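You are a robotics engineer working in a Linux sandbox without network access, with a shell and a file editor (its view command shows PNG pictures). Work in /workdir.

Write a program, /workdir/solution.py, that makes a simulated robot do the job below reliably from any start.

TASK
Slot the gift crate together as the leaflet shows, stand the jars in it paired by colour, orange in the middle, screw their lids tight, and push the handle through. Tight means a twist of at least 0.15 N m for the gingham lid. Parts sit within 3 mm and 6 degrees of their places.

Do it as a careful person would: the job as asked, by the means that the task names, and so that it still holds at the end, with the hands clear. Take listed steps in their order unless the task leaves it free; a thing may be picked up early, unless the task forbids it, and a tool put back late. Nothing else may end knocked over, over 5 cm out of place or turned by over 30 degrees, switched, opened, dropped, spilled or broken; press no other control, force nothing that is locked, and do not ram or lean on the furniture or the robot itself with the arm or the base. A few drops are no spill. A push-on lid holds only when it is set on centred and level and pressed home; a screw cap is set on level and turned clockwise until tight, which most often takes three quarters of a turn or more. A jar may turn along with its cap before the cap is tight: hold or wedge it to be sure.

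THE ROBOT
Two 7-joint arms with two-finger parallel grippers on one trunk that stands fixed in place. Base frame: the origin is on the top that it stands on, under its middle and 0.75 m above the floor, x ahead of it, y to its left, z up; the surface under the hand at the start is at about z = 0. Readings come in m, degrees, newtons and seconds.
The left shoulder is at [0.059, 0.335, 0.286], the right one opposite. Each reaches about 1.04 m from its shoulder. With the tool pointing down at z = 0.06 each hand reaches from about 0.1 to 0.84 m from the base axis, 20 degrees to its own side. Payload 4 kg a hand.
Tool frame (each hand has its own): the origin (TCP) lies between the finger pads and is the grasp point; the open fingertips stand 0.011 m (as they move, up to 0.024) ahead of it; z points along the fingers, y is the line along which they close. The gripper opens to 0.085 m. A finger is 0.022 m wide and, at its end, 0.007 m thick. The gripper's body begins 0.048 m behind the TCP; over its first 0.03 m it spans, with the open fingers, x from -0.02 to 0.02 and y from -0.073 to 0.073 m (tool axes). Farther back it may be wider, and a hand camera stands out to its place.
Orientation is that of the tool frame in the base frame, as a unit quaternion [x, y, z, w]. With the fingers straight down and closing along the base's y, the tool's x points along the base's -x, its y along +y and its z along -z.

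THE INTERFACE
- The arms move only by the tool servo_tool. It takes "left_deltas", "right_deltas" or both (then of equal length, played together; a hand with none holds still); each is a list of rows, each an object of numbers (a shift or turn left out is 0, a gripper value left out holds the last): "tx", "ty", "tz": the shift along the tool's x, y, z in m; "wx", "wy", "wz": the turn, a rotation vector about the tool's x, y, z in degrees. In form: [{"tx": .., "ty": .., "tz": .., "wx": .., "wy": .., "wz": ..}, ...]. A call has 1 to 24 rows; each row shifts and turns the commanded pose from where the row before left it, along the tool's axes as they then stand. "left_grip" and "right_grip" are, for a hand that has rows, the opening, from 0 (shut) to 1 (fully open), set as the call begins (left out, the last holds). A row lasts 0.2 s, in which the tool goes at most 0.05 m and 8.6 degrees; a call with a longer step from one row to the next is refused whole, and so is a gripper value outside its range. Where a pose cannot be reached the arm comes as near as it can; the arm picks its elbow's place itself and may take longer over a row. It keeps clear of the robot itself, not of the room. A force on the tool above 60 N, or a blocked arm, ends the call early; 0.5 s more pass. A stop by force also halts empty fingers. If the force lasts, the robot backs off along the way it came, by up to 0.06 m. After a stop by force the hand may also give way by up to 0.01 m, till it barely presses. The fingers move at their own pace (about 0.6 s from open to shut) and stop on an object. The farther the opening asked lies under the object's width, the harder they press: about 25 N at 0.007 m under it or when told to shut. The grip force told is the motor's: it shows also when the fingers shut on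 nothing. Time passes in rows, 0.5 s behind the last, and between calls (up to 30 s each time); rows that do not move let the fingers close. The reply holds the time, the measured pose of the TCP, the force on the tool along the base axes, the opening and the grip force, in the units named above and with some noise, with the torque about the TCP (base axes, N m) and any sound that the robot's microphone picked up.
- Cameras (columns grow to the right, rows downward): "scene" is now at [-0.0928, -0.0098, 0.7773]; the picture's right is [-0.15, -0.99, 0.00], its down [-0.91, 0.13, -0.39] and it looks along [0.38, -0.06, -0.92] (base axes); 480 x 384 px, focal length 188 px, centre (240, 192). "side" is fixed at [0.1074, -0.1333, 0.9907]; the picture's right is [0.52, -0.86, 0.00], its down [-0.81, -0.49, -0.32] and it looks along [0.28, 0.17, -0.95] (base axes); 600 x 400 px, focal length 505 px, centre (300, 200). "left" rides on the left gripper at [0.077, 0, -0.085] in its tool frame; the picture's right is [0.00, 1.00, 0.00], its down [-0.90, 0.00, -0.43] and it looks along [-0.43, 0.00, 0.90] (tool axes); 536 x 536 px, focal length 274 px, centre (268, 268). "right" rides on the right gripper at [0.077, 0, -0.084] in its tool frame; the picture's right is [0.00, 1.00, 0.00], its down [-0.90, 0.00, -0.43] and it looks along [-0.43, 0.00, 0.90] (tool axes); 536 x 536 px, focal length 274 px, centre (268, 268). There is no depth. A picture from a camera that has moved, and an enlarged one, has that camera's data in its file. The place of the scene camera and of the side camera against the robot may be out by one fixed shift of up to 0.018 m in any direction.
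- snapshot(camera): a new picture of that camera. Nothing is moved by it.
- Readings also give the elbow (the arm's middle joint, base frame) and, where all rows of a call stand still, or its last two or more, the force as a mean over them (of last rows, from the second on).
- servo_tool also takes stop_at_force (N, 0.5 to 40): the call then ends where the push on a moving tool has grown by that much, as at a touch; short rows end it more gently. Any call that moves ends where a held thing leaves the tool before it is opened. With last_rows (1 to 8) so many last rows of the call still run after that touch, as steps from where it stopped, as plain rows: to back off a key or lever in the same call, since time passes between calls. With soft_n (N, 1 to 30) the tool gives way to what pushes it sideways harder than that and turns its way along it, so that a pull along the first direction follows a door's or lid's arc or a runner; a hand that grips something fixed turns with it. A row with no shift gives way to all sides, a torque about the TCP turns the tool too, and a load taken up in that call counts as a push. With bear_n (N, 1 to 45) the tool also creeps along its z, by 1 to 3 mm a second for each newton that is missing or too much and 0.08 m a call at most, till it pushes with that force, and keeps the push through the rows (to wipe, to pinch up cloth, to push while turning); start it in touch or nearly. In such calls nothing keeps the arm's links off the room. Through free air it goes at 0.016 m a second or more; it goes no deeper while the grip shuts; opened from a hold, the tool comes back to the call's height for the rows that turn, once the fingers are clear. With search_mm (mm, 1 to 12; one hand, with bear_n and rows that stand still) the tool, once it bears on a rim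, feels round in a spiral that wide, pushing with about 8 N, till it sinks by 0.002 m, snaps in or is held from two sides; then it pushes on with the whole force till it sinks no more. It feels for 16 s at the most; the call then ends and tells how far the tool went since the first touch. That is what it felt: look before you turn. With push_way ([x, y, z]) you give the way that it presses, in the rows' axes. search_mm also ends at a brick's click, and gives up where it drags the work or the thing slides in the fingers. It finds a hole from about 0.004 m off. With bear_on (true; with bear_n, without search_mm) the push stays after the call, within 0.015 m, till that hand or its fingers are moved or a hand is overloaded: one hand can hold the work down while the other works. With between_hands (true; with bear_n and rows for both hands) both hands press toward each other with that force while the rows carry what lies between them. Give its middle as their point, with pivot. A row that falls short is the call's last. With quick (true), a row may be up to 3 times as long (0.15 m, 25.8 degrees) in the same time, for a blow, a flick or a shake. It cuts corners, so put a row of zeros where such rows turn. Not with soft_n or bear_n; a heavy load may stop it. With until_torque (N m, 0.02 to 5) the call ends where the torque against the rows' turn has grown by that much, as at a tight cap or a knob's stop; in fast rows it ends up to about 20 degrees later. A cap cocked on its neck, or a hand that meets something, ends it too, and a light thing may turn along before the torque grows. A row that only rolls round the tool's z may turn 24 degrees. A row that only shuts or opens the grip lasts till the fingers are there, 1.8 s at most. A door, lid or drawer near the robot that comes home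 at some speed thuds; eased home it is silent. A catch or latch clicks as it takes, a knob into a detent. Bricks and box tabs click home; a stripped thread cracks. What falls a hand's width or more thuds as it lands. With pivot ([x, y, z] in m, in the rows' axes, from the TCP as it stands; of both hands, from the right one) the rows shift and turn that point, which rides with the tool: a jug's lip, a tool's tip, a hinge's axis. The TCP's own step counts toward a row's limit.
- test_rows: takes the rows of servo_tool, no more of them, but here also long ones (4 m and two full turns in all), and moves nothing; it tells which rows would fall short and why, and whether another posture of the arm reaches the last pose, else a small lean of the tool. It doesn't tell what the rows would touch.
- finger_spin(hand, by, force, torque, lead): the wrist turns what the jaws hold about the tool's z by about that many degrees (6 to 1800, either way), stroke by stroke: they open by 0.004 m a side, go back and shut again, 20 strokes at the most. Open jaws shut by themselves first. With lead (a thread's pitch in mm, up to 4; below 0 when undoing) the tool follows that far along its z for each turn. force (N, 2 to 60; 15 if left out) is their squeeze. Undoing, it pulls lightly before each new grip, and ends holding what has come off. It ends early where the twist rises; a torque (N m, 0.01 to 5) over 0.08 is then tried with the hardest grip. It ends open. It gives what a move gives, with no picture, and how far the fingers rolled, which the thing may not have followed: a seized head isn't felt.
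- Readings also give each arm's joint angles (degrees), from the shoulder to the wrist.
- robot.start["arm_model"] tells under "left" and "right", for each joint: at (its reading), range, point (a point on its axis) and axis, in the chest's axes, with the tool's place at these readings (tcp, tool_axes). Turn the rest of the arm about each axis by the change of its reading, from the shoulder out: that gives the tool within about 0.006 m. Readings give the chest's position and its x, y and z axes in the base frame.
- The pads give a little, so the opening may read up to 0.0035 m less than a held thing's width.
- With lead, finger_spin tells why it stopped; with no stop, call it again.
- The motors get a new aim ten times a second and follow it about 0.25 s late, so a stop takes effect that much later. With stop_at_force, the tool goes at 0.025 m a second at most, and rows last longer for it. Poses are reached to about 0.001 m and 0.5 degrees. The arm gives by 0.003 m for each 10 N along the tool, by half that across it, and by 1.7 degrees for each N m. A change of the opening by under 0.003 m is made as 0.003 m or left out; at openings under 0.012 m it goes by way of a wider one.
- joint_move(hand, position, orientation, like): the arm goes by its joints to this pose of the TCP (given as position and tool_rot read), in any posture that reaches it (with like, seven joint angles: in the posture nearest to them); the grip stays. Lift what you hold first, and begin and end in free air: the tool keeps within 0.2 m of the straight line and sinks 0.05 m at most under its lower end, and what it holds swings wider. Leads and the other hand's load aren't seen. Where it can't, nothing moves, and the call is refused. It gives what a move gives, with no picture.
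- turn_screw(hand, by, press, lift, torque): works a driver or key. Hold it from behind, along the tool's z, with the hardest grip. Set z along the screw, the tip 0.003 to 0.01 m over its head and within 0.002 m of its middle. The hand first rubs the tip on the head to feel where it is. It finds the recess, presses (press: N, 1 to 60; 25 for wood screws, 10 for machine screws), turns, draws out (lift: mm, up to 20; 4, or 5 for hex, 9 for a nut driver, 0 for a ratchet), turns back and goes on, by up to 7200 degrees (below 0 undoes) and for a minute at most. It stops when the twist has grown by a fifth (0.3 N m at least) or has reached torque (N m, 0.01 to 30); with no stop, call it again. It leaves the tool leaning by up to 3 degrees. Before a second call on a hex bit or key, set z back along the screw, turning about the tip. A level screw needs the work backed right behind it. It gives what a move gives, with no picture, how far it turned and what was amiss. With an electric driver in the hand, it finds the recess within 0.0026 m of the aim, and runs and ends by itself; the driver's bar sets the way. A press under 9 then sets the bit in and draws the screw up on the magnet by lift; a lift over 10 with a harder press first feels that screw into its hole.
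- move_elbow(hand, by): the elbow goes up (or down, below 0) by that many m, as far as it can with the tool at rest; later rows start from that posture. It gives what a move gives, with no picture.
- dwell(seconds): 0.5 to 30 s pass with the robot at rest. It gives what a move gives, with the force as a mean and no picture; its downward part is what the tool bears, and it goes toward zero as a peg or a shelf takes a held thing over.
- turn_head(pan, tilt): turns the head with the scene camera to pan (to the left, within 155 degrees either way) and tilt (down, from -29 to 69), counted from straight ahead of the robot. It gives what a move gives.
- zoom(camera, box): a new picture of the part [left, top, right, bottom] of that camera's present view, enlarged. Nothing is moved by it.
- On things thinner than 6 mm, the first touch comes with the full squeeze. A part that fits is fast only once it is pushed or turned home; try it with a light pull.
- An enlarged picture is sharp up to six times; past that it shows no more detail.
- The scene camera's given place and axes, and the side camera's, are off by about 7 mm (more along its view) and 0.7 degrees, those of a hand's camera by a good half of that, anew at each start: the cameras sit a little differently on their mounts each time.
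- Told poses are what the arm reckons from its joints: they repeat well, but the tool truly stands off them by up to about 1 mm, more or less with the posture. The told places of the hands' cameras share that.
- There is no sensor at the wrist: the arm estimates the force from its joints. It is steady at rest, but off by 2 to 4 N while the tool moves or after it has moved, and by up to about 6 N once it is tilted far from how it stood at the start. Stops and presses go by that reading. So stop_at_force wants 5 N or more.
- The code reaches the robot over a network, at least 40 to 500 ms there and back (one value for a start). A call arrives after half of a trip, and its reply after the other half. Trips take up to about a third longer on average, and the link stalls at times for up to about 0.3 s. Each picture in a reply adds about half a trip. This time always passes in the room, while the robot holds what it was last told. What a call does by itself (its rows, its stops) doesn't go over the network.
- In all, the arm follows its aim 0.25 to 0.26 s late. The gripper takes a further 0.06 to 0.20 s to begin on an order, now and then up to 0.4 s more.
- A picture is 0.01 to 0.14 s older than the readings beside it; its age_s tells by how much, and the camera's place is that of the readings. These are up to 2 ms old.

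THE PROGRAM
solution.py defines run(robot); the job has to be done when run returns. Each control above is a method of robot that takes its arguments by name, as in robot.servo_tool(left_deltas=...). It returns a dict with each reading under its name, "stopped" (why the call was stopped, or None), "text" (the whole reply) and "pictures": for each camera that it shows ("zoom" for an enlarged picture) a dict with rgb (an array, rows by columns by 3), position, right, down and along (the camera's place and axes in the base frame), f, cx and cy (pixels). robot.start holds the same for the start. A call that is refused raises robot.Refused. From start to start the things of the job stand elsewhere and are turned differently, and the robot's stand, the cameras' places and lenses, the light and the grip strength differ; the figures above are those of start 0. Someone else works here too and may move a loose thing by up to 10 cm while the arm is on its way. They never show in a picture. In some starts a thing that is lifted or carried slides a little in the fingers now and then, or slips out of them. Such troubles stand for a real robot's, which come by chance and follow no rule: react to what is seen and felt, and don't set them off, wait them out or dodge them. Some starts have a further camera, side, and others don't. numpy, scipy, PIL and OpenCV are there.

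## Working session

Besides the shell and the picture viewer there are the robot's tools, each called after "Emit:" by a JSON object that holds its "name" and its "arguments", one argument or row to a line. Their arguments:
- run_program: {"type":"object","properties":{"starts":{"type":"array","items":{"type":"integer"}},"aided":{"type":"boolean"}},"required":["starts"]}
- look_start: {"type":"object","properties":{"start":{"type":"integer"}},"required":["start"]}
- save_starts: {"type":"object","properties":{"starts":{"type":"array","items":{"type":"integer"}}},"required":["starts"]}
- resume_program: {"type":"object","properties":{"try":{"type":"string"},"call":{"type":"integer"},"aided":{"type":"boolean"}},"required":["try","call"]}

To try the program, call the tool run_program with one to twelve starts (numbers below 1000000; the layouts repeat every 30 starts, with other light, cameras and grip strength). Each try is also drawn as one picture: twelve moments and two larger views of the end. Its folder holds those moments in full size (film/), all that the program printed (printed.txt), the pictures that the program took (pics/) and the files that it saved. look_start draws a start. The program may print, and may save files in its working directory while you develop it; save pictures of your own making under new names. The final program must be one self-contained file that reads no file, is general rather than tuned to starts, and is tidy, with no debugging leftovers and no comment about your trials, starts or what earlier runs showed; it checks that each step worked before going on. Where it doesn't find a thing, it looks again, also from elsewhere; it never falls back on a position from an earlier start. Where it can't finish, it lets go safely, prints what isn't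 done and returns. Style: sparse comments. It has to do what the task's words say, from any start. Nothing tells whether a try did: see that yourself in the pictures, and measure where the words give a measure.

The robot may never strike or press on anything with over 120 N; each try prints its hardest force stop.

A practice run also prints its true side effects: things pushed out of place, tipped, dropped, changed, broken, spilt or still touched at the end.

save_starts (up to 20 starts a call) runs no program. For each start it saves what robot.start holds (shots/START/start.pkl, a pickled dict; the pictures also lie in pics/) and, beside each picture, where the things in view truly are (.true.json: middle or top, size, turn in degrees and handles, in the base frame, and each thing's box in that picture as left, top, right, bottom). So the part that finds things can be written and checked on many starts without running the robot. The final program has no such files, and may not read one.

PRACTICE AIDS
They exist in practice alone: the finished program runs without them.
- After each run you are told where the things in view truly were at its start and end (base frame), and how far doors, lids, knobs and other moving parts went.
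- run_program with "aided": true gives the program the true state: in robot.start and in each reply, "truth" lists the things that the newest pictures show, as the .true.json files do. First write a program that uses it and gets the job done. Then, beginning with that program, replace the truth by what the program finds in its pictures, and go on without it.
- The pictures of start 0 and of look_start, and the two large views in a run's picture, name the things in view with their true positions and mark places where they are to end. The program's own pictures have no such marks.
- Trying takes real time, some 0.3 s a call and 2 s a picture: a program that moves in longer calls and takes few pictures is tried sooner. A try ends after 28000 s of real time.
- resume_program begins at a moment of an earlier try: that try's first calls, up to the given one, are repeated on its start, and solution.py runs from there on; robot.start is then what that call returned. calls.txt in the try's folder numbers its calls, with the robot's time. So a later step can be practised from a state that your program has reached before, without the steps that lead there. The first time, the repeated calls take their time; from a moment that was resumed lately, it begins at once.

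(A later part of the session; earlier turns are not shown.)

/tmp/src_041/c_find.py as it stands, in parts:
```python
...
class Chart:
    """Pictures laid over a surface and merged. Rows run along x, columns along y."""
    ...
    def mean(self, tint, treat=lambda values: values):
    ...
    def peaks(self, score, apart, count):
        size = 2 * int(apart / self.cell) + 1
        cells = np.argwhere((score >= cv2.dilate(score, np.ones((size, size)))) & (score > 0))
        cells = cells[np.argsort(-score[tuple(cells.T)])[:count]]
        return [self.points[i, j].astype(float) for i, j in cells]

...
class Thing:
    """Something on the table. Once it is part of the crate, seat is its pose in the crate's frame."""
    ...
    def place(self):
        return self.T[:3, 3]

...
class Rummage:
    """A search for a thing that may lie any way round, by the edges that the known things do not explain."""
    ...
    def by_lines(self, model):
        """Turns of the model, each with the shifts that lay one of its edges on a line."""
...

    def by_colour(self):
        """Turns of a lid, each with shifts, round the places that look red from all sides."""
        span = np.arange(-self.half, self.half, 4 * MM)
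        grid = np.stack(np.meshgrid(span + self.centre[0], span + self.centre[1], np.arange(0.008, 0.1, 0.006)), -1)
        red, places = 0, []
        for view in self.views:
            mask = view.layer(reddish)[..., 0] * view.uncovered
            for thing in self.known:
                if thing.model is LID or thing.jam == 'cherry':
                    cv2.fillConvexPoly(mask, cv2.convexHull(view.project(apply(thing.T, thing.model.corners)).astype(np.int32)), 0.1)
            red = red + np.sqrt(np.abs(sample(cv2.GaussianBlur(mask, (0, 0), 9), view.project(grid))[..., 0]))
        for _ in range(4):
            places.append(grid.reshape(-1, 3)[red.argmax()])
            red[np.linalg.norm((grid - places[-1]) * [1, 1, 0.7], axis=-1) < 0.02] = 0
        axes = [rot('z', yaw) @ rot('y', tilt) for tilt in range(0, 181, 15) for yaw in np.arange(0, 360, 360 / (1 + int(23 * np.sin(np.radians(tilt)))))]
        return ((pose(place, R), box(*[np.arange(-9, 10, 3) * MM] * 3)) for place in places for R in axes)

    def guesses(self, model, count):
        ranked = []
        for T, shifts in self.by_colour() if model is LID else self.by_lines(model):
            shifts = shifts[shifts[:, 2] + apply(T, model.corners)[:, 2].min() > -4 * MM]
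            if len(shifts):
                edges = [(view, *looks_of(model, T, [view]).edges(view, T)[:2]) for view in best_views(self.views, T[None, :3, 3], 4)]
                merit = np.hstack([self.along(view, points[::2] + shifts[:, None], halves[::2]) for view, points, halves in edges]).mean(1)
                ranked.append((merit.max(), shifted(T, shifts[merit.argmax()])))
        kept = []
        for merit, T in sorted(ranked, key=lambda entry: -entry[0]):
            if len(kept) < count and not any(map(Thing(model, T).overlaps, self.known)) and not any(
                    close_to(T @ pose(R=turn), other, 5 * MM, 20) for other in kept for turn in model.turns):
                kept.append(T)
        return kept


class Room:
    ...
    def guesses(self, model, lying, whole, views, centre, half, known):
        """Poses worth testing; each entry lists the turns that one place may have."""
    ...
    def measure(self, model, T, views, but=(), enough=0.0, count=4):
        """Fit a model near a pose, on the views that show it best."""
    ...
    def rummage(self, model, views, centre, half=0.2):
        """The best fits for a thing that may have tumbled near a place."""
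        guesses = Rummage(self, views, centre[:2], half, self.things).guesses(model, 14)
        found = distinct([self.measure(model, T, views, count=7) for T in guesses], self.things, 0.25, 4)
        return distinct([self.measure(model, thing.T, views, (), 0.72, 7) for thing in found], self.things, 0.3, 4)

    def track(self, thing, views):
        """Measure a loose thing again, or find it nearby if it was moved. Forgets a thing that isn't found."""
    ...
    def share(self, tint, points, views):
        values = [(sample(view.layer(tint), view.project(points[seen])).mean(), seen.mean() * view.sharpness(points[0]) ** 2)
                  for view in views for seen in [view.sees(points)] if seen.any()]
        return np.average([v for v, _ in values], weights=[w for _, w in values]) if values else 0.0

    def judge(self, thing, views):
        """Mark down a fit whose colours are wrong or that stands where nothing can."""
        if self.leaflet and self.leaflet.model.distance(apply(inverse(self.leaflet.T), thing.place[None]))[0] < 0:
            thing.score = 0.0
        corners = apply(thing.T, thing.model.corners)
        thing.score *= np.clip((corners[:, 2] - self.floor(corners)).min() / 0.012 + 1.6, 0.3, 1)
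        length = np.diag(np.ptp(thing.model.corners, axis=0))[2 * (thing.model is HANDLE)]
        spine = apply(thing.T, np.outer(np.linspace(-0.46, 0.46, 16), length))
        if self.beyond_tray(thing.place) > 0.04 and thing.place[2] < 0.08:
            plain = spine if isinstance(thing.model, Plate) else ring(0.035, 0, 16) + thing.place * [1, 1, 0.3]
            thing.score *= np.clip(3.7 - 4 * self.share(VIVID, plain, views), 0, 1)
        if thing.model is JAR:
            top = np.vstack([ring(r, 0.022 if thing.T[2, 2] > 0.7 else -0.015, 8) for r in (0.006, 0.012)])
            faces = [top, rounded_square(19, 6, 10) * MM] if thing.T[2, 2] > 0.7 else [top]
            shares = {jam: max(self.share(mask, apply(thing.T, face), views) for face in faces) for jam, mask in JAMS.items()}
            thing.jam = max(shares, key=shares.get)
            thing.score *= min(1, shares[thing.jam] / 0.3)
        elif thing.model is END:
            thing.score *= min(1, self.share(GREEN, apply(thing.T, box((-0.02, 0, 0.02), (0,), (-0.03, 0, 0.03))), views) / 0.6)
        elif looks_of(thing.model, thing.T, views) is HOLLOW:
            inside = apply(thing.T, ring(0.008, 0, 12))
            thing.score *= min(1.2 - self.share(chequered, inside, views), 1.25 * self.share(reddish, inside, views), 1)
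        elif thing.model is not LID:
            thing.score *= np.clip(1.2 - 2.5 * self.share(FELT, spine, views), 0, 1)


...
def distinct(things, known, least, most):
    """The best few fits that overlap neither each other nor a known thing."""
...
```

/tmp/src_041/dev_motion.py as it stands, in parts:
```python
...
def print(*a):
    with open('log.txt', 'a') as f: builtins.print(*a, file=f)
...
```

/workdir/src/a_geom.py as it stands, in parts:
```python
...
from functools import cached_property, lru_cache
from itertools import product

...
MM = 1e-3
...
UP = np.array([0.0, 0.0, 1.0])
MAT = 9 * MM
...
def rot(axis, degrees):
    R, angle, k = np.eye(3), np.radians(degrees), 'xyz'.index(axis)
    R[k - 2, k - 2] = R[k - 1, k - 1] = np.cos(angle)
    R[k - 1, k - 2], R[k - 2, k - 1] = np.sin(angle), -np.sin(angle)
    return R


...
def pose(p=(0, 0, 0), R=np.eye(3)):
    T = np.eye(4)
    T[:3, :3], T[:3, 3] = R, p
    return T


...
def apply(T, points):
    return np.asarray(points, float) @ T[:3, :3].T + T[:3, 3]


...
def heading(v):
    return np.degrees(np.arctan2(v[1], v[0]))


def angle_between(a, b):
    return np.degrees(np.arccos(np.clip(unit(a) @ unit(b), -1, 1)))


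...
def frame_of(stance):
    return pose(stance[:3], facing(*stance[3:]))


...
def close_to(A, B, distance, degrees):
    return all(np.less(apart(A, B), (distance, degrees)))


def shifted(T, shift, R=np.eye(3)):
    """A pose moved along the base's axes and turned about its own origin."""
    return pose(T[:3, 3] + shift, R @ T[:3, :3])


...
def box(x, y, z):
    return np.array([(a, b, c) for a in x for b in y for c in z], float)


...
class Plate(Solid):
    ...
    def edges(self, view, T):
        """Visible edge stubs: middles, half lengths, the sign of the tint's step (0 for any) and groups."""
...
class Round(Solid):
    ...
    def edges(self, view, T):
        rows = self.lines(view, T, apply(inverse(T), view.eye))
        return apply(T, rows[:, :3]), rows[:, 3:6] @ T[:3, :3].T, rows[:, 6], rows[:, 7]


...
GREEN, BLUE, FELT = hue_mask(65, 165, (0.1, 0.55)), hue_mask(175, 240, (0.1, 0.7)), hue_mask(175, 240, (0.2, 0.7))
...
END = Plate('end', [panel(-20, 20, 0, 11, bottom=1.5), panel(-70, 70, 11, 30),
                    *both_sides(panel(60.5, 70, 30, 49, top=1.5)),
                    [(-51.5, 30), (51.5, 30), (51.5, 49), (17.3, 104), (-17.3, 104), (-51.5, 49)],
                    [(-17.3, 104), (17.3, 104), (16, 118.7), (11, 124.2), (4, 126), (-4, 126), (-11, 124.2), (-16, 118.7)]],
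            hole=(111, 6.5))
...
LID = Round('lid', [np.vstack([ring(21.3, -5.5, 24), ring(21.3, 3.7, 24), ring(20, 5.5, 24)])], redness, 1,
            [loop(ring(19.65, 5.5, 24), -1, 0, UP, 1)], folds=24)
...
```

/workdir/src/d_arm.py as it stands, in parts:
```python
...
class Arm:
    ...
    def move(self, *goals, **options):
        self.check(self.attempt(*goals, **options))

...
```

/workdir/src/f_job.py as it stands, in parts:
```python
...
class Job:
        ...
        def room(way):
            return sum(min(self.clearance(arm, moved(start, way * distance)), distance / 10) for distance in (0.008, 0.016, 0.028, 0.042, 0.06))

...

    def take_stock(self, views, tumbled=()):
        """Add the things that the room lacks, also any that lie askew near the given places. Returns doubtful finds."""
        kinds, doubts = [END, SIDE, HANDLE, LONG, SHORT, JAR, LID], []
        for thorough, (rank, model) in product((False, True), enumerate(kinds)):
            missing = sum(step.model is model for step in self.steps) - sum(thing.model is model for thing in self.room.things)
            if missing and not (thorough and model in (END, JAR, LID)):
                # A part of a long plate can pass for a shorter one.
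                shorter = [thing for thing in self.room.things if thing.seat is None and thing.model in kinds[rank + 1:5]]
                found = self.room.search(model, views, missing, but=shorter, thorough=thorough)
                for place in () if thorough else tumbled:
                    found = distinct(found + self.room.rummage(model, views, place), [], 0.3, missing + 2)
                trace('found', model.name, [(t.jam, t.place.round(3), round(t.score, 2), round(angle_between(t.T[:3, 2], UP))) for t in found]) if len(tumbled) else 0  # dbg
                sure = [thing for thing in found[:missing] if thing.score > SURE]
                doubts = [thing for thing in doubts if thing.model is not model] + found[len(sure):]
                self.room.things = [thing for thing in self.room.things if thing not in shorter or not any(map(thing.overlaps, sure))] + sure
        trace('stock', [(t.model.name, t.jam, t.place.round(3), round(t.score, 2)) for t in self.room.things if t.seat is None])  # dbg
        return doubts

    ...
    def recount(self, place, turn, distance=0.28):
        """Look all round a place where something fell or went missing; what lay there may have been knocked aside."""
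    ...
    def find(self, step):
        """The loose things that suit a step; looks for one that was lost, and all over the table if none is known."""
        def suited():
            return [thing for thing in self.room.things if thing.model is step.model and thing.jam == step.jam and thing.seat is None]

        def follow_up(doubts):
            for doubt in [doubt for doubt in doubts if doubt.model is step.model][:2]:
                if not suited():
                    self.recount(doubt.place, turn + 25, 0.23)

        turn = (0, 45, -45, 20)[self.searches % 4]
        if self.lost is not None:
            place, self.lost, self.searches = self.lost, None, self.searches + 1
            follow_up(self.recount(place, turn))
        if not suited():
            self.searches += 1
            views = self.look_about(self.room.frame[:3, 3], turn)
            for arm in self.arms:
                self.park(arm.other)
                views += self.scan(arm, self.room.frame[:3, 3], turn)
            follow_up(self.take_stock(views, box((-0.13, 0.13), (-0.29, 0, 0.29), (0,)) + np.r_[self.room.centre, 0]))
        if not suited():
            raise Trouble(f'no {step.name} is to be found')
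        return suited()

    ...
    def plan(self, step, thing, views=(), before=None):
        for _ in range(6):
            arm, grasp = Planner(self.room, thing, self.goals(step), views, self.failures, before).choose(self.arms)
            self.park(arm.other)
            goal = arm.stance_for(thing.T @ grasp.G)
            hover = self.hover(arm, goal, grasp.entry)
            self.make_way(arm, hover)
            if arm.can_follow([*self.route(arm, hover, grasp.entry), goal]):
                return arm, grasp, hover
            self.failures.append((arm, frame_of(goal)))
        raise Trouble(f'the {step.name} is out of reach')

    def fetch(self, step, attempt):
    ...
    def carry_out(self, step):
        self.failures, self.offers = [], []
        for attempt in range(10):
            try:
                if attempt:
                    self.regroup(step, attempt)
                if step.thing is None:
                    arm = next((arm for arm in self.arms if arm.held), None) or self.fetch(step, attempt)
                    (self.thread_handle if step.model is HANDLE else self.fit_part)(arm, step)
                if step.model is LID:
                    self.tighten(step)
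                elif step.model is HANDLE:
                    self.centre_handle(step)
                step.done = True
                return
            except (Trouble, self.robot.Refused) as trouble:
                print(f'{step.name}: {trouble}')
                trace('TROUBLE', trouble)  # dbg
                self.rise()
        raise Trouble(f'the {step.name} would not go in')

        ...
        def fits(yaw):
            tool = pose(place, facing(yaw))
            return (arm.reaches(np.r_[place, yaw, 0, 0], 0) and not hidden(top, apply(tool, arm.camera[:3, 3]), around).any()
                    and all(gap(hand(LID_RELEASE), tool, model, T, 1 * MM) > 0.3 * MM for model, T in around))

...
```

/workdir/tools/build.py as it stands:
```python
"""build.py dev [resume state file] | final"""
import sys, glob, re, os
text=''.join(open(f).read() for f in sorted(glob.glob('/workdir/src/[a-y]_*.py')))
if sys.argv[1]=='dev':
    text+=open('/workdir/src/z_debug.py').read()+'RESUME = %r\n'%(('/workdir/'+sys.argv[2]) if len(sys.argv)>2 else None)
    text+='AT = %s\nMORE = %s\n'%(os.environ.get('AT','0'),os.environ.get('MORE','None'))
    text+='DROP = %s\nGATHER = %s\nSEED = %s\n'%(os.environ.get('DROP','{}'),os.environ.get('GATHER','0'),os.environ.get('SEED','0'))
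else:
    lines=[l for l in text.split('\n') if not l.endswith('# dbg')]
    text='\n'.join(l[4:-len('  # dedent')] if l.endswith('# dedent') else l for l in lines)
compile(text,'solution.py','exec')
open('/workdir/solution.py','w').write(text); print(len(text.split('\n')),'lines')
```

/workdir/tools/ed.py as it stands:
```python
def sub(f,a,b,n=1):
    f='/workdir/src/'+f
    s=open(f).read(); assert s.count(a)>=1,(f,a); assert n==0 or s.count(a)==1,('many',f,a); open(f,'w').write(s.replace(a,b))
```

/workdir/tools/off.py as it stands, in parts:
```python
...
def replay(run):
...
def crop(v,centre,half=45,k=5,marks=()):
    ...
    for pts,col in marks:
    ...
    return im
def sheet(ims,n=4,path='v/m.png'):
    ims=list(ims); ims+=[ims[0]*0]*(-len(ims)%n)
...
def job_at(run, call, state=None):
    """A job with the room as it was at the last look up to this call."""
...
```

View /workdir/v/m.png

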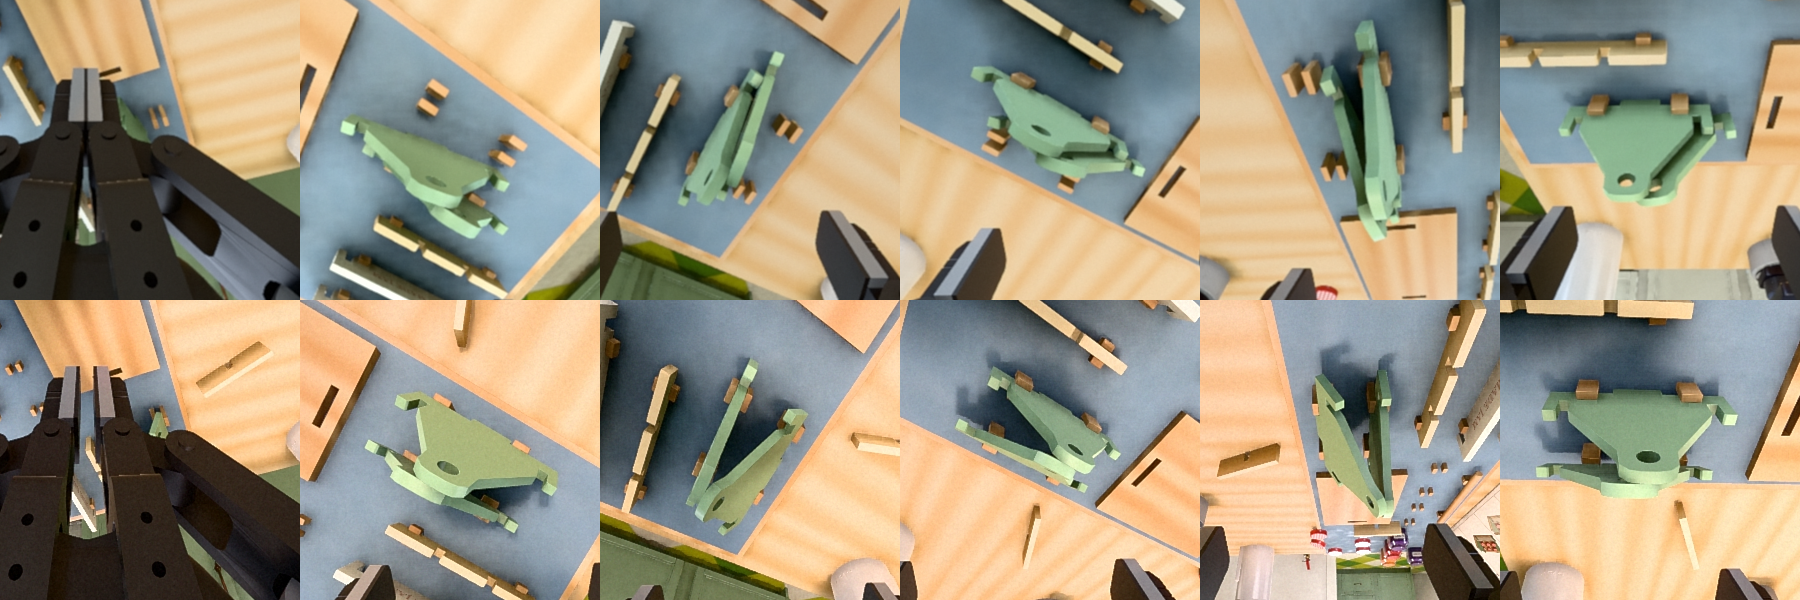

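```bash
cd /workdir; cat > tools/t3.py <<'E'
from off import *
ims=[]
def by_top(self):
    tops=[]
    for z in (0.118,0.095):
        chart=Chart(self.views,self.centre,np.array([self.half]*2),lambda _: MAT+z,2*MM)
        tops+=chart.peaks(cv2.GaussianBlur(chart.mean(GREEN),(0,0),3),0.03,2)
    shifts=np.vstack([top+box(*[np.arange(-16,17,4)*MM]*2,(0,)) for top in tops])*[1,1,0]
    for yaw,lean in product(range(0,360,5),range(6,50,7)):
        R=rot('z',yaw)@rot('x',lean); T=pose(-R@UP*0.055,R); T[2,3]=MAT-(END.corners@R[2]).min()
        yield shifted(T,np.r_[tops[0][:2],0]), np.vstack([shifts+UP*z for z in (0,0.005)])-np.r_[tops[0][:2],0]
for run,a,b in (('runs/041_start121',68,82),('runs/041_start126',70,84)):
    job,allv=job_at(run,b); vs=[v for v in allv if a<v.call<=b]; room=job.room
    ends=[t for t in room.things if t.model is END]; print([(e.place.round(3),round(e.score,2)) for e in ends])
    for e in ends: room.track(e,vs); print('tracked',e.place.round(3),e.score,angle_between(e.T[:3,2],UP))
    Rummage.by_lines=lambda s,m: by_top(s)
    t0=time.time(); found=room.rummage(END,vs,np.array([0.32,0.21,0])); print(time.time()-t0,[(t.place.round(3),round(t.score,2),round(angle_between(t.T[:3,2],UP))) for t in found])
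    for v in vs[:6]: ims.append(crop(v,[0.32,0.21,0.06],100,2,[(END.edges(v,ends[0].T)[0],(255,0,0))]+[(END.edges(v,t.T)[0],(0,0,255)) for t in found[:1]]))
sheet(ims,4)
E
python3 tools/t3.py
```

```text
[(array([0.35 , 0.219, 0.072]), np.float64(0.82))]
tracked [0.351 0.219 0.073] 0.6246021073190177 1.7010721762343217
22.161436796188354 [(array([0.336, 0.197, 0.072]), np.float64(0.77), 10)]
[(array([0.348, 0.221, 0.072]), np.float64(0.89))]
tracked [0.35  0.221 0.072] 0.8346455838554209 1.0664542209121186
24.09973669052124 [(array([0.315, 0.23 , 0.081]), np.float64(0.9), 27)]
```

View /workdir/v/m.png

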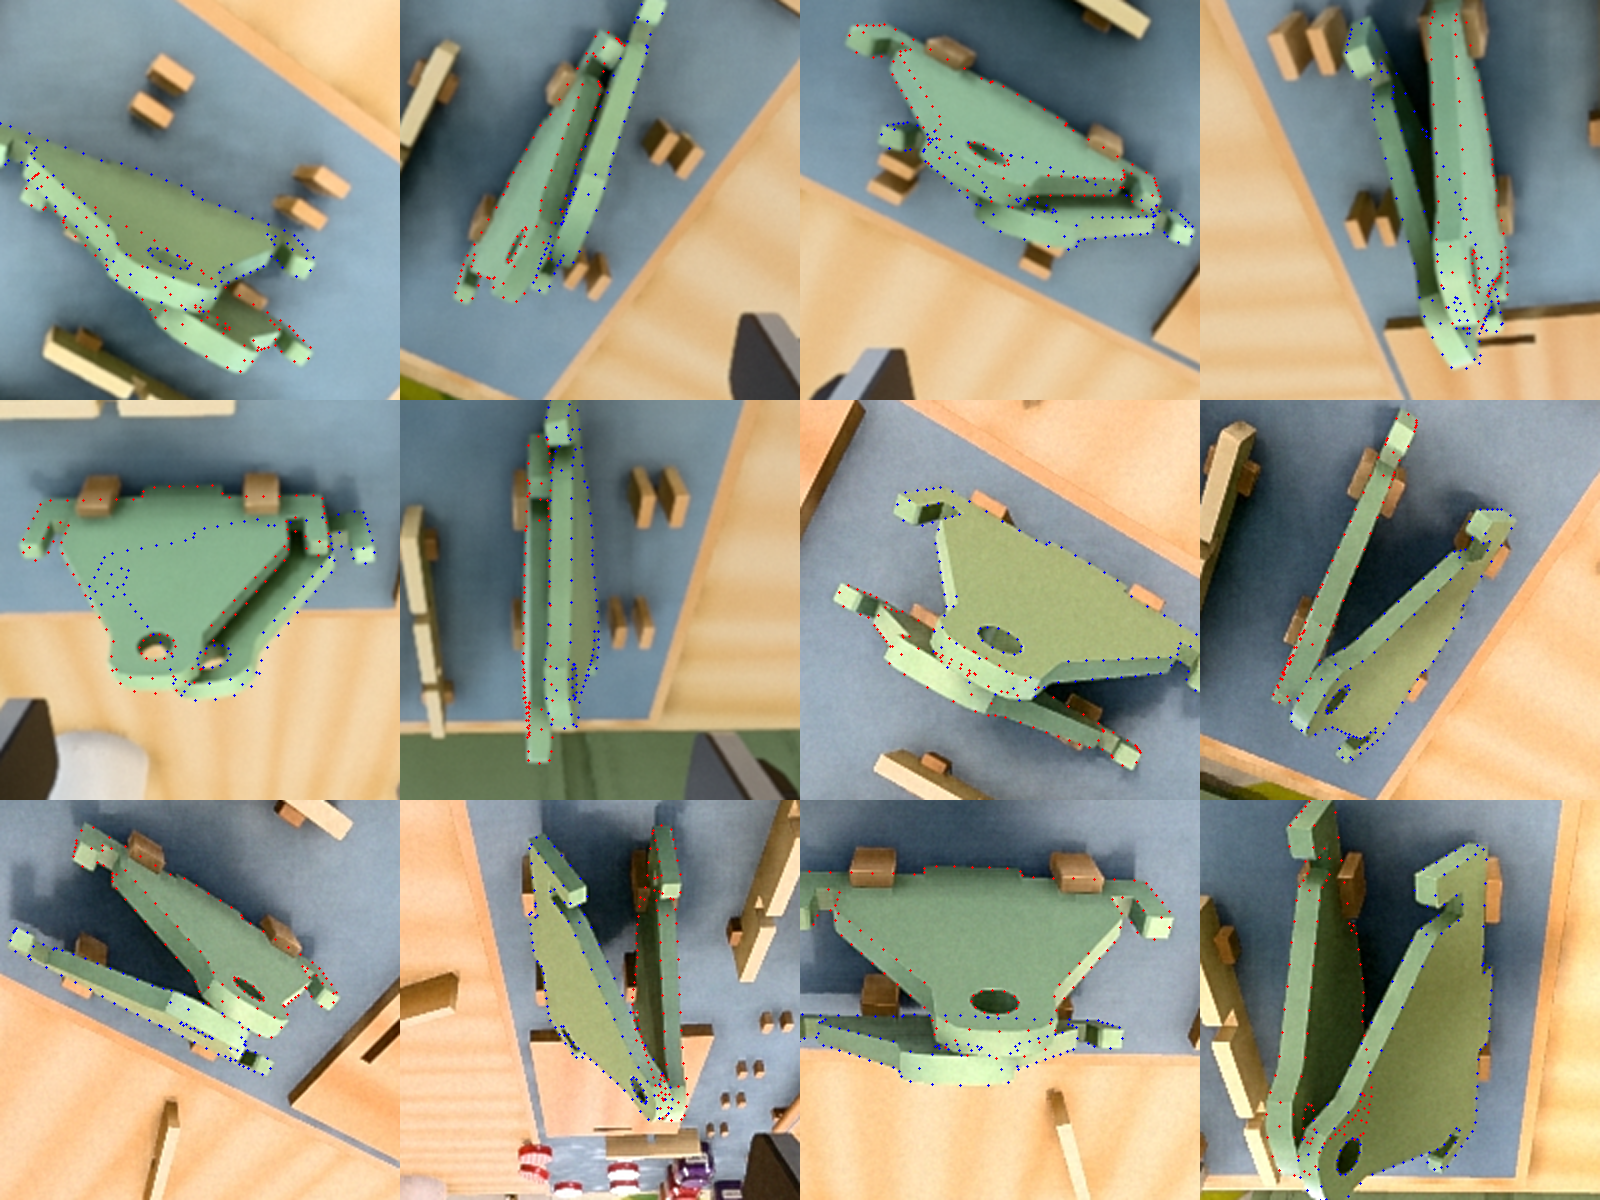

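```bash
cd /workdir; sed -n 75,199p src/b_fit.py
```

```text
    return tint(view.rgb.astype(np.float32) * np.float32(gain)).astype(np.float32).reshape(*view.rgb.shape[:2], -1)


def sample(image, pixels):
    maps = pixels.reshape(len(pixels), -1, 2).astype(np.float32)
    values = cv2.remap(image, maps, None, cv2.INTER_LINEAR, borderMode=cv2.BORDER_REPLICATE)
    return values.reshape(*pixels.shape[:-1], -1)


def find_edges(view, model, T, reach, others=()):
    """Match the model's visible edges to the picture within reach pixels."""
    points, halves, sign, group = model.edges(view, T)
    if len(points):
        along = (view.project(points + halves) - view.project(points - halves)) / 2
        keep = view.sees(points, others) & (np.linalg.norm(along, axis=1) > 0.5)
        points, along, sign, group = points[keep], along[keep], sign[keep], group[keep]
    if not len(points):
        return None
    pixels = view.project(points)
    normal = unit(along[:, ::-1] * [1, -1])
    steps = np.arange(-np.ceil(reach * 2) - 2, np.ceil(reach * 2) + 3) / 2
    grid = (pixels[:, None, None] + steps[:, None, None] * normal[:, None, None]
            + np.linspace(-1, 1, 5)[:, None] * along[:, None, None])
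    profile = sample(view.layer(model.tint), grid).mean(2)
    slope = profile[:, 2:] - profile[:, :-2]
    strength = np.where(sign[:, None] == 0, np.linalg.norm(slope, axis=2), slope[..., 0] * sign[:, None])
    left, middle, right = strength[:, :-2], strength[:, 1:-1], strength[:, 2:]
    offsets = steps[2:-2]
    merit = np.where((middle >= left) & (middle > right), np.sqrt(np.maximum(middle, 0)), 0)
    best = np.argmax(merit * np.exp(-0.7 * (offsets / reach) ** 2), axis=1)
    rows = np.arange(len(points))
    a, b, c = left[rows, best], middle[rows, best], right[rows, best]
    shift = offsets[best] + 0.25 * np.clip((a - c) / np.minimum(a - 2 * b + c, -1e-6), -1, 1)
    weight = np.clip((merit[rows, best] ** 2 - 0.7) / 2.5, 0, 1)
    return dict(points=points, normal=normal, target=pixels + shift[:, None] * normal, shift=shift, weight=weight,
                group=group, brighter=np.tanh(slope[rows, best + 1, 0] / 4))


def fit(model, T, views, free, reach=(6, 4, 2.5, 1.5, 1.5), others=(), axes=np.eye(3), mount=None):
    """Refine a pose on edges. free: expected error along and about the axes, in mm and degrees.

    Bright faces bloom into dark ones by some part of a pixel, which is fitted along, as is the seat of a given mount.
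    Returns the pose and the share of edges that agree with it."""
    sigma = np.maximum(np.r_[np.array(free[:3]) * MM, np.radians(free[3:]), 0.6], 1e-7)
    if mount:
        sigma = np.r_[sigma, [5 * MM] * 3, [0.01] * 3]
    start, T, bloom = T, T.copy(), 0.0
    for pixels in reach:
        found = [(view, find_edges(view, model, T, pixels, others)) for view in views]
        found = [(view, e, apply(inverse(T), e['points'])) for view, e in found if e]
        if not found:
            return T, 0.0
        for _ in range(3):
            state = np.r_[(T[:3, 3] - start[:3, 3]) @ axes, spin_of(T[:3, :3] @ start[:3, :3].T) @ axes, bloom]
            if mount:
                state = np.r_[state, mount.error[:3, 3], spin_of(mount.error[:3, :3])]
            normal, push = np.diag(sigma ** -2), -state / sigma ** 2
            for view, e, local in found:
                frame, points = view.frame, apply(T, local)
                seen = apply(inverse(frame), points)
                miss = ((view.project(points) - e['target']) * e['normal']).sum(1) - bloom * e['brighter']
                pull = np.c_[e['normal'], -(e['normal'] * seen[:, :2]).sum(1) / seen[:, 2]] * view.f / seen[:, 2:]
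                world = pull @ frame[:3, :3].T
                J = np.c_[world @ axes, np.cross(points - T[:3, 3], world) @ axes, -e['brighter']]
                if mount:
                    J = np.c_[J, -pull, -np.cross(seen, pull)]
                weight = e['weight'] / (1 + (miss / (0.3 * pixels)) ** 2) ** 2 / (0.4 * pixels) ** 2
                normal, push = normal + J.T @ (J * weight[:, None]), push - J.T @ (miss * weight)
            step = np.linalg.solve(normal, push)
            T, bloom = pose(T[:3, 3] + axes @ step[:3], spin(axes @ step[3:6]) @ T[:3, :3]), bloom + step[6]
            if mount:
                mount.error = mount.error @ pose(step[7:10], spin(step[10:]))
    return T, agreement(model, T, views, others)


def best_fit(model, T, views, free, others=(), axes=np.eye(3), enough=0.8):
    """A fit that also tries poses round about as long as the agreement is less than enough."""
    def fit_from(start):
        return fit(model, start, views, free, (5, 4, 3, 2, 1.5, 1.5), others, axes)

    best = fit_from(T)
    nudges = [(k, sign * free[k]) for k in range(6) for sign in (-1, 1) if free[k] > 1.5]
    for _ in range(3):
        if best[1] >= enough or not nudges:
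            break
        better = max((fit_from(shifted(best[0], axes[:, k] * size * MM) if k < 3 else
                               shifted(best[0], 0, spin(axes[:, k - 3] * np.radians(size)))) for k, size in nudges),
                     key=lambda found: found[1])
        if better[1] < best[1] + 0.02:
            break
        best = better
    return best


def agreement(model, T, views, others=()):
    """How well the pictures bear out the model's edges, 0 to 1. Every group of edges has a say."""
    found = [e for e in (find_edges(view, model, T, 2.0, others) for view in views) if e]
    if not found:
        return 0.0
    marks = np.concatenate([e['weight'] * np.exp(-0.5 * e['shift'] ** 2) for e in found])
    groups = np.concatenate([e['group'] for e in found])
    means = [(marks[groups == g].sum() + 0.5) / (np.sum(groups == g) + 1) for g in np.unique(groups)]
    return np.exp(np.mean(np.log(means))) * min(1, len(marks) / 12)


def weave(view, T, others=()):
    """How far the checks on a lid are turned against its pose, within a quarter turn."""
    grid = np.mgrid[-16:17, -16:17].reshape(2, -1).T * MM
    grid = np.insert(grid[np.hypot(*grid.T) < 16.5 * MM], 2, LID.height / 2, axis=1)
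    grid = grid[view.sees(apply(T, grid), others)]
    if len(grid) < 200 or unit(view.eye - T[:3, 3]) @ T[:3, 2] < 0.35:
        return None
    values = sample(view.layer(redness), view.project(apply(T, grid)))[:, 0]
    along = grid @ ring(1, 0, 240)[:120].T
    waves = [np.abs((values - values.mean()) @ np.exp(2j * np.pi * along / period)) for period in np.arange(5.6, 7.5, 0.3) * MM]
    return wrap(1.5 * np.argmax(np.reshape(np.max(waves, axis=0), (2, 60)).prod(0)), 90)


def fit_checks(T, views, free, others=(), axes=np.eye(3), turns=(0, 90, 180, 270)):
    """Fit a lid by its checks, which may lie four ways round unless its turn is known."""
    yaw = next((yaw for yaw in (weave(view, T, others) for view in views) if yaw is not None), None)
    if yaw is None:
        return T, 0.0
    return max((fit(GINGHAM, T @ pose(R=rot('z', yaw + turn)), views, free, (5, 4, 3, 2, 1.5, 1.5), others, axes)
                for turn in turns), key=lambda found: found[1])
```

```bash
cd /workdir; cat > tools/e1.py <<'E'
from ed import sub
sub('c_find.py','''    def by_colour(self):
''','''    def by_top(self):
        """Turns of an end that leans on something, each with shifts that bring its top to a place that looks green."""
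        charts = [Chart(self.views, self.centre, np.full(2, self.half), lambda _: MAT + z, 2 * MM) for z in (0.118, 0.095)]
        tops = [top * [1, 1, 0] for chart in charts for top in chart.peaks(cv2.GaussianBlur(chart.mean(GREEN), (0, 0), 3), 0.03, 2)]
        span = np.arange(-16, 17, 4) * MM
        for yaw, lean in product(range(0, 360, 5), range(6, 50, 7)) if tops else ():
            R = rot('z', yaw) @ rot('x', lean)
            yield (pose([*(tops[0] - R[:, 2] * 0.055)[:2], MAT - (END.corners @ R[2]).min()], R),
                   np.vstack([top - tops[0] + box(span, span, (0, 5 * MM)) for top in tops]))

    def by_colour(self):
''')
sub('c_find.py','''        for T, shifts in self.by_colour() if model is LID else self.by_lines(model):
''','''        for T, shifts in self.by_colour() if model is LID else chain(self.by_lines(model), self.by_top() if model is END else ()):
''')
sub('a_geom.py','import product','import chain, product')
sub('f_job.py','''            missing = sum(step.model is model for step in self.steps) - sum(thing.model is model for thing in self.room.things)
''','''            missing = self.lacking(model)
''')
sub('f_job.py','''    def take_stock(self, views, tumbled=()):''','''    def lacking(self, model):
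        return sum(step.model is model for step in self.steps) - sum(thing.model is model for thing in self.room.things)

    def take_stock(self, views, tumbled=()):''')
sub('f_job.py','''        """The loose things that suit a step; looks for one that was lost, and all over the table if none is known."""''',
'''        """The loose things that suit a step. One that is missing is looked for where it was lost, then all over the table."""''')
sub('f_job.py','''                if not suited():
                    self.recount(doubt.place, turn + 25, 0.23)

        turn = (0, 45, -45, 20)[self.searches % 4]
        if self.lost is not None:
            place, self.lost, self.searches = self.lost, None, self.searches + 1
            follow_up(self.recount(place, turn))
        if not suited():
''','''                if self.lacking(step.model):
                    self.recount(doubt.place, turn + 25, 0.23)

        turn, place, self.lost = (0, 45, -45, 20)[self.searches % 4], self.lost, None
        if place is not None:
            self.searches += 1
            follow_up(self.recount(place, turn))
        if not suited() or place is not None and self.lacking(step.model):
''')
sub('f_job.py','''        self.failures.append((arm, frame_of(goal)))
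        arm.move(start, step=0.015)
''','''        if self.failures and not arm.other.held:
            self.lost = thing.place
        self.failures.append((arm, frame_of(goal)))
        arm.move(start, step=0.015)
''')
sub('f_job.py','for attempt in range(10):','for attempt in range(13):')
E
(cd tools; python3 e1.py); AT=65 MORE=1 python3 tools/build.py dev runs/041_start121/state0.pkl
```

```text
2766 lines
```

Emit:
{"name": "resume_program", "arguments": {
  "try": "041_start121",
  "call": 65
}}

```text
start 121: the program ran to its end; ended at 417 s after 119 calls; force stops 0; side effects: none; picture: runs/048_start121/film.png
truly, at the start (base frame, m): crate end middle [0.348, 0.22, 0.072], turned -90.0 degrees; crate side middle [0.515, 0.27, 0.028], turned -90.0 degrees; short divider middle [0.455, 0.07, 0.024], turned -90.0 degrees; crate end middle [0.292, 0.22, 0.072], turned -90.0 degrees; crate side middle [0.463, 0.27, 0.028], turned -90.0 degrees; short divider middle [0.455, -0.07, 0.024], turned -90.0 degrees; long divider middle [0.408, 0.27, 0.024], turned -90.0 degrees; little cherry jam jar middle [0.513, -0.17, 0.035], turned -90.0 degrees; little cherry jam jar middle [0.437, -0.25, 0.035], turned -90.0 degrees; little apricot jam jar middle [0.513, -0.25, 0.035], turned -90.0 degrees; little apricot jam jar middle [0.437, -0.33, 0.035], turned -90.0 degrees; little grape jam jar middle [0.57, -0.338, 0.031], turned -118.0 degrees; little grape jam jar middle [0.437, -0.17, 0.035], turned -90.0 degrees; crate handle middle [0.515, 0.0, 0.023], turned 0.0 degrees; gingham lid middle [0.361, -0.17, 0.015], turned -90.0 degrees; gingham lid middle [0.185, -0.085, 0.006], turned -119.0 degrees
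truly, at the end (base frame, m): crate end middle [0.34, 0.084, 0.073], turned 180.0 degrees; crate side middle [0.515, 0.27, 0.028], turned -90.0 degrees; short divider middle [0.455, 0.07, 0.024], turned -90.0 degrees; crate end middle [0.34, -0.084, 0.073], turned 0.0 degrees; crate side middle [0.463, 0.27, 0.028], turned -90.0 degrees; short divider middle [0.455, -0.07, 0.024], turned -90.0 degrees; long divider middle [0.408, 0.27, 0.024], turned -90.0 degrees; little cherry jam jar middle [0.513, -0.17, 0.035], turned -90.0 degrees; little cherry jam jar middle [0.437, -0.25, 0.035], turned -90.0 degrees; little apricot jam jar middle [0.513, -0.25, 0.035], turned -90.0 degrees; little apricot jam jar middle [0.437, -0.33, 0.035], turned -90.0 degrees; little grape jam jar middle [0.57, -0.338, 0.031], turned -118.0 degrees; little grape jam jar middle [0.437, -0.17, 0.035], turned -90.0 degrees; crate handle middle [0.515, 0.0, 0.023], turned 0.0 degrees; gingham lid middle [0.361, -0.17, 0.015], turned -90.0 degrees; gingham lid middle [0.185, -0.085, 0.006], turned -119.0 degrees
Stopped: enough
Not done: side, side, long divider, short divider, short divider, cherry jar, cherry jar, apricot jar, apricot jar, grape jar, grape jar, cherry lid, cherry lid, apricot lid, apricot lid, grape lid, grape lid, handle
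```

```bash
cd /workdir; grep -E "found|plan|grip|TROUBLE|lift|placed|step" runs/048_start121/log.txt | cut -c1-150 | head -30; AT=64 MORE=1 python3 tools/build.py dev runs/041_start126/state0.pkl
```

```text
65 0 === step 0 end real 49
79 158 found end ()
106 228 found end ((None [0.339 0.198 0.071] 0.52 7))
121 287 found end ((None [0.336 0.197 0.072] 0.74 10))
121 287 plan direct end 6.365 left [  0.3505   0.1798   0.1345 101.7093 -13.4999   7.7193] 0.022
124 318 plan direct end 6.361 left [  0.3502   0.1795   0.1347 101.5362 -13.568    7.5477] 0.022
127 322 plan direct end 6.377 left [  0.3506   0.1797   0.1339 101.5859 -13.6271   7.6574] 0.022
131 328 grip end 0.0082 0.008
131 328 lift [-0.3162  0.3162  0.8944] 0.0154 -0.00416
152 364 placed 0.81 end [340.7 -85.2  73. ] y179.45 tilt 0.0
152 364 === step 1 end real 519
152 364 plan direct end 0.324 left [ 0.3523  0.2203  0.1333 89.8766 -0.1254  1.5504] 0.022
156 373 plan direct end 0.3382 left [ 0.354   0.2191  0.1336 89.7523  0.025   2.2792] 0.022
159 376 plan direct end 0.3387 left [ 0.354   0.2191  0.1336 89.7658 -0.0235  2.3006] 0.022
163 382 grip end 0.0082 0.008
183 414 placed 0.74 end [341.5  82.8  73. ] y-0.49 tilt 0.0
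2766 lines
```

Emit:
{"name": "resume_program", "arguments": {
  "try": "041_start126",
  "call": 64
}}

```text
start 126: the program ran to its end; ended at 307 s after 80 calls; force stops 0; side effects: none; picture: runs/049_start126/film.png
truly, at the start (base frame, m): crate end middle [0.348, 0.22, 0.072], turned -90.0 degrees; crate side middle [0.515, 0.27, 0.028], turned -90.0 degrees; short divider middle [0.177, 0.142, 0.015], turned 21.0 degrees; crate end middle [0.292, 0.22, 0.072], turned -90.0 degrees; crate side middle [0.463, 0.27, 0.028], turned -90.0 degrees; short divider middle [0.385, -0.122, 0.024], turned 3.0 degrees; long divider middle [0.408, 0.27, 0.024], turned -90.0 degrees; little cherry jam jar middle [0.532, -0.198, 0.035], turned 91.0 degrees; little cherry jam jar middle [0.437, -0.25, 0.035], turned -90.0 degrees; little apricot jam jar middle [0.608, -0.316, 0.026], turned 179.0 degrees; little apricot jam jar middle [0.437, -0.33, 0.035], turned -90.0 degrees; little grape jam jar middle [0.513, -0.33, 0.035], turned -90.0 degrees; little grape jam jar middle [0.437, -0.17, 0.035], turned -90.0 degrees; crate handle middle [0.515, 0.0, 0.023], turned 0.0 degrees; gingham lid middle [0.361, -0.17, 0.015], turned -90.0 degrees; gingham lid middle [0.251, -0.176, 0.015], turned 83.0 degrees
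truly, at the end (base frame, m): crate end middle [0.34, 0.083, 0.073], turned 180.0 degrees; crate side middle [0.515, 0.27, 0.028], turned -90.0 degrees; short divider middle [0.177, 0.142, 0.015], turned 21.0 degrees; crate end middle [0.34, -0.084, 0.073], turned 0.0 degrees; crate side middle [0.463, 0.27, 0.028], turned -90.0 degrees; short divider middle [0.385, -0.122, 0.024], turned 3.0 degrees; long divider middle [0.408, 0.27, 0.024], turned -90.0 degrees; little cherry jam jar middle [0.532, -0.198, 0.035], turned 91.0 degrees; little cherry jam jar middle [0.437, -0.25, 0.035], turned -90.0 degrees; little apricot jam jar middle [0.608, -0.316, 0.026], turned 179.0 degrees; little apricot jam jar middle [0.437, -0.33, 0.035], turned -90.0 degrees; little grape jam jar middle [0.513, -0.33, 0.035], turned -90.0 degrees; little grape jam jar middle [0.437, -0.17, 0.035], turned -90.0 degrees; crate handle middle [0.515, 0.0, 0.023], turned 0.0 degrees; gingham lid middle [0.361, -0.17, 0.015], turned -90.0 degrees; gingham lid middle [0.251, -0.176, 0.015], turned 83.0 degrees
Stopped: enough
Not done: side, side, long divider, short divider, short divider, cherry jar, cherry jar, apricot jar, apricot jar, grape jar, grape jar, cherry lid, cherry lid, apricot lid, apricot lid, grape lid, grape lid, handle
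```

```bash
cd /workdir; grep -E "found|plan|grip|TROUBLE|lift|placed|step" runs/049_start126/log.txt | cut -c1-150 | head -30
```

```text
67 141 === step 0 end real 58
81 169 found end ((None [0.315 0.23  0.081] 0.89 27))
81 169 plan direct end 19.76 left [  0.3443   0.2498   0.1374 267.187   12.4897  26.8714] 0.022
84 201 plan direct end 19.38 left [  0.344    0.2498   0.1381 267.1374  12.5034  26.6804] 0.022
88 211 plan direct end 19.52 left [  0.3441   0.2498   0.1378 267.0874  12.482   26.7649] 0.022
92 218 grip end 0.0081 0.008
92 218 lift [0. 0. 1.] 0.0154 -0.001412
113 258 placed 0.92 end [340.8 -83.7  73. ] y0.28 tilt 0.0
113 258 === step 1 end real 180
113 258 plan direct end 0.3175 left [ 0.3508  0.2206  0.1335 90.0658 -0.0503  1.067 ] 0.022
116 262 plan direct end 0.3173 left [ 0.3499  0.2202  0.1337 90.0684  0.2563  1.0142] 0.022
119 265 plan direct end 0.3176 left [ 0.3501  0.2203  0.1333 90.0608  0.1589  1.0646] 0.022
123 271 grip end 0.0081 0.008
143 304 placed 0.91 end [340.2  83.8  73. ] y0.07 tilt 0.0
```

```bash
cd /workdir; cat > tools/t3.py <<'E'
from off import *
run='runs/048_start121'
allv=replay(run); vs=[v for v in allv if v.call<=79]; print([v.call for v in vs])
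job,_=job_at(run,79); room=job.room
for e in [t for t in room.things if t.model is END]: room.track(e,vs); print('tracked',e.place.round(3),e.score)
true=pose([0.336,0.197,0.072])
r=Rummage(room,vs,np.array([0.352,0.192]),0.2,room.things)
gs=r.guesses(END,40)
for k,T in enumerate(gs):
    if np.linalg.norm(T[:3,3]-true[:3,3])<0.02: print(k,T[:3,3].round(3),round(heading(T[:3,0])),round(angle_between(T[:3,2],UP)),round(room.measure(END,T,vs,count=7).score,2))
print([ (T[:3,3].round(2).tolist(),round(angle_between(T[:3,2],UP))) for T in gs[:14]])
E
python3 tools/t3.py
```

```text
[67, 69, 71, 73, 75, 77, 79]
tracked [0.351 0.219 0.074] 0.6157335474444713
17 [0.332 0.197 0.072] 100 6 0.38
[([0.34, 0.36, 0.05], 120), ([0.33, 0.35, 0.06], 125), ([0.34, 0.36, 0.05], 115), ([0.33, 0.35, 0.06], 127), ([0.33, 0.34, 0.06], 108), ([0.35, 0.35, 0.05], 124), ([0.36, 0.35, 0.05], 122), ([0.34, 0.35, 0.06], 30), ([0.33, 0.34, 0.04], 116), ([0.33, 0.36, 0.05], 122), ([0.32, 0.35, 0.06], 126), ([0.34, 0.35, 0.06], 109), ([0.36, 0.35, 0.05], 111), ([0.34, 0.34, 0.07], 77)]
```

```bash
cd /workdir; cat > tools/e1.py <<'E'
from ed import sub
sub('c_find.py','''        for merit, T in sorted(ranked, key=lambda entry: -entry[0]):
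            if len(kept) < count and not any(map(Thing(model, T).overlaps, self.known)) and not any(
                    close_to(T @ pose(R=turn), other, 5 * MM, 20) for other in kept for turn in model.turns):
                kept.append(T)
        return kept
''','''        for _, T in sorted(ranked, key=lambda entry: -entry[0]):
            if (len(kept) < count and (model is not END or self.room.greenness(T, self.views) > 0.4)
                    and not any(map(Thing(model, T).overlaps, self.known))
                    and not any(close_to(T @ pose(R=turn), other, 5 * MM, 20) for other in kept for turn in model.turns)):
                kept.append(T)
        return kept
''')
sub('c_find.py','''            thing.score *= min(1, self.share(GREEN, apply(thing.T, box((-0.02, 0, 0.02), (0,), (-0.03, 0, 0.03))), views) / 0.6)
''','''            thing.score *= min(1, self.greenness(thing.T, views) / 0.6)
''')
sub('c_find.py','''    def judge(self, thing, views):''','''    def greenness(self, T, views):
        return self.share(GREEN, apply(T, box((-0.02, 0, 0.02), (0,), (-0.03, 0, 0.03))), views)

    def judge(self, thing, views):''')
E
(cd tools; python3 e1.py); python3 tools/build.py dev; cat >> tools/t3.py <<'E'
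t0=time.time();print([(t.place.round(3),round(t.score,2)) for t in room.rummage(END,vs,np.array([0.352,0.192,0]))],time.time()-t0)
E
python3 tools/t3.py | cut -c1-300; awk 'length>140' src/[a-f]_*.py | grep -v "# dbg" | wc -l;  awk 'length>130' src/[a-f]_*.py | grep -v "# dbg" | wc -l; awk 'length>120' src/[a-f]_*.py | grep -v "# dbg" | wc -l; sed -n 1,74p src/b_fit.py
```

```text
2770 lines
[67, 69, 71, 73, 75, 77, 79]
tracked [0.351 0.219 0.074] 0.6157335474444713
0 [0.332 0.197 0.072] 100 6 0.38
5 [0.34  0.197 0.072] 95 6 0.4
7 [0.326 0.195 0.075] 105 20 0.28
8 [0.325 0.203 0.072] 102 164 0.17
11 [0.336 0.212 0.068] 102 21 0.32
12 [0.323 0.21  0.07 ] 102 16 0.23
14 [0.33  0.211 0.069] 102 18 0.27
19 [0.324 0.198 0.059] -80 172 0.12
20 [0.321 0.206 0.078] -80 175 0.12
21 [0.342 0.196 0.077] -80 14 0.38
22 [0.339 0.2   0.069] -80 166 0.3
23 [0.323 0.196 0.07 ] 85 20 0.18
24 [0.328 0.193 0.08 ] -80 8 0.26
26 [0.337 0.209 0.069] 102 159 0.19
29 [0.32  0.199 0.081] -80 177 0.13
34 [0.322 0.193 0.07 ] 120 20 0.18
39 [0.324 0.208 0.077] 102 33 0.1
[([0.33, 0.2, 0.07], 6), ([0.33, 0.2, 0.05], 118), ([0.34, 0.19, 0.05], 123), ([0.33, 0.21, 0.05], 124), ([0.34, 0.2, 0.05], 118), ([0.34, 0.2, 0.07], 6), ([0.33, 0.18, 0.05], 137), ([0.33, 0.2, 0.07], 20), ([0.32, 0.2, 0.07], 164), ([0.32, 0.21, 0.05], 120), ([0.32, 0.21, 0.05], 124), ([0.34, 0.21,
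[(array([0.332, 0.211, 0.051]), np.float64(0.38))] 47.23085927963257
17
53
133


# ---------------------------------------------------------------- pictures and model fitting

class Mount:
    """How a hand camera truly sits, relative to where it is told to be, and its white balance."""

    def __init__(self):
        self.error, self.gain = np.eye(4), np.ones(3, np.float32)


def camera_pose(picture):
    axes = np.array([picture['right'], picture['down'], picture['along']], float).T
    return pose(picture['position'], Rotation.from_matrix(axes).as_matrix())


class View:
    def __init__(self, picture, mount, tool, opening, blockers=()):
        self.rgb = np.ascontiguousarray(picture['rgb'][..., :3])
        self.told = camera_pose(picture)
        self.f, self.centre = picture['f'], np.array([picture['cx'], picture['cy']]) - 0.5
        self.size = np.array(self.rgb.shape[1::-1])
        self.mount, self.tool, self.opening, self.blockers = mount, tool, opening, blockers

    @property
    def frame(self):
        return self.told @ self.mount.error

    @property
    def eye(self):
        return self.frame[:3, 3]

    def move(self, T):
        """Correct the place that the picture was taken from."""
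        self.told, self.tool = T @ self.told, T @ self.tool

    def project(self, points):
        local = apply(inverse(self.frame), points)
        return self.centre + self.f * local[..., :2] / np.maximum(local[..., 2:], 1e-3)

    def on_level(self, pixels, z):
        rays = np.insert((np.asarray(pixels, float) - self.centre) / self.f, 2, 1, axis=-1) @ self.frame[:3, :3].T
        return self.eye + rays * (z - self.eye[2]) / np.minimum(rays[..., 2:], -1e-3)

    def sees(self, points, others=(), border=4):
        pixels = self.project(points)
        seen = ((pixels > border) & (pixels < self.size - 1 - border)).all(1)
        solids = [(fingers(self.opening), self.tool, 0.8 * MM)] + [(s, T, 1.5 * MM) for s, T in self.blockers]
        for solid, T, grow in solids + [(s, T, -0.2 * MM) for s, T in others]:
            if seen.any():
                back = inverse(T)
                seen[seen] = ~solid.hides(apply(back, points[seen]), apply(back, self.eye), grow)
        return seen

    @cached_property
    def uncovered(self):
        """1 where the picture shows the room rather than the gripper."""
        mask = np.zeros(self.rgb.shape[:2], np.uint8)
        mask[2:-2, 2:-2] = 1
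        for piece in fingers(self.opening).pieces:
            cv2.fillConvexPoly(mask, cv2.convexHull(self.project(apply(self.tool, piece)).astype(np.int32)), 0)
        return cv2.erode(mask, np.ones((9, 9)))

    def sharpness(self, points):
        """Pixels to the millimetre on a level surface at these points."""
        sight = self.eye - points
        return self.f * MM * np.maximum(sight[..., 2], 0) / (sight ** 2).sum(-1)

    def layer(self, tint):
        return tinted(self, tint, *self.mount.gain)


@lru_cache(12)
def tinted(view, tint, *gain):
```

```bash
cd /workdir; cat > tools/e1.py <<'E'
from ed import sub
sub('c_find.py','''        found = distinct([self.measure(model, T, views, count=7) for T in guesses], self.things, 0.25, 4)
        return distinct([self.measure(model, thing.T, views, (), 0.72, 7) for thing in found], self.things, 0.3, 4)
''','''        fits = sorted((self.measure(model, T, views, count=7) for T in guesses), key=lambda thing: -thing.score)
        rough = distinct(fits, self.things, 0.25, 4)
        rough += [thing for thing in fits[:4] if thing not in rough and thing.score > 0.25 and fits[0].score < 0.7]
        return distinct([self.measure(model, thing.T, views, (), 0.72, 7) for thing in rough], self.things, 0.3, 4)
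''')
E
(cd tools; python3 e1.py); python3 tools/build.py dev; python3 tools/t3.py | tail -1; for m in black yapf autopep8 ruff pycodestyle; do python3 -c "import $m" 2>/dev/null && echo $m; done; DROP="dict(jar=0.25,lid=0.3,handle=0.5,side=0.25,end=0.3,**{'long divider':0.25,'short divider':0.25})" SEED=11 python3 tools/build.py dev; rm -rf /tmp/src_050; cp -r src /tmp/src_050
```

```text
2772 lines
[(array([0.336, 0.197, 0.073]), np.float64(0.79))] 63.103713512420654
2772 lines
```

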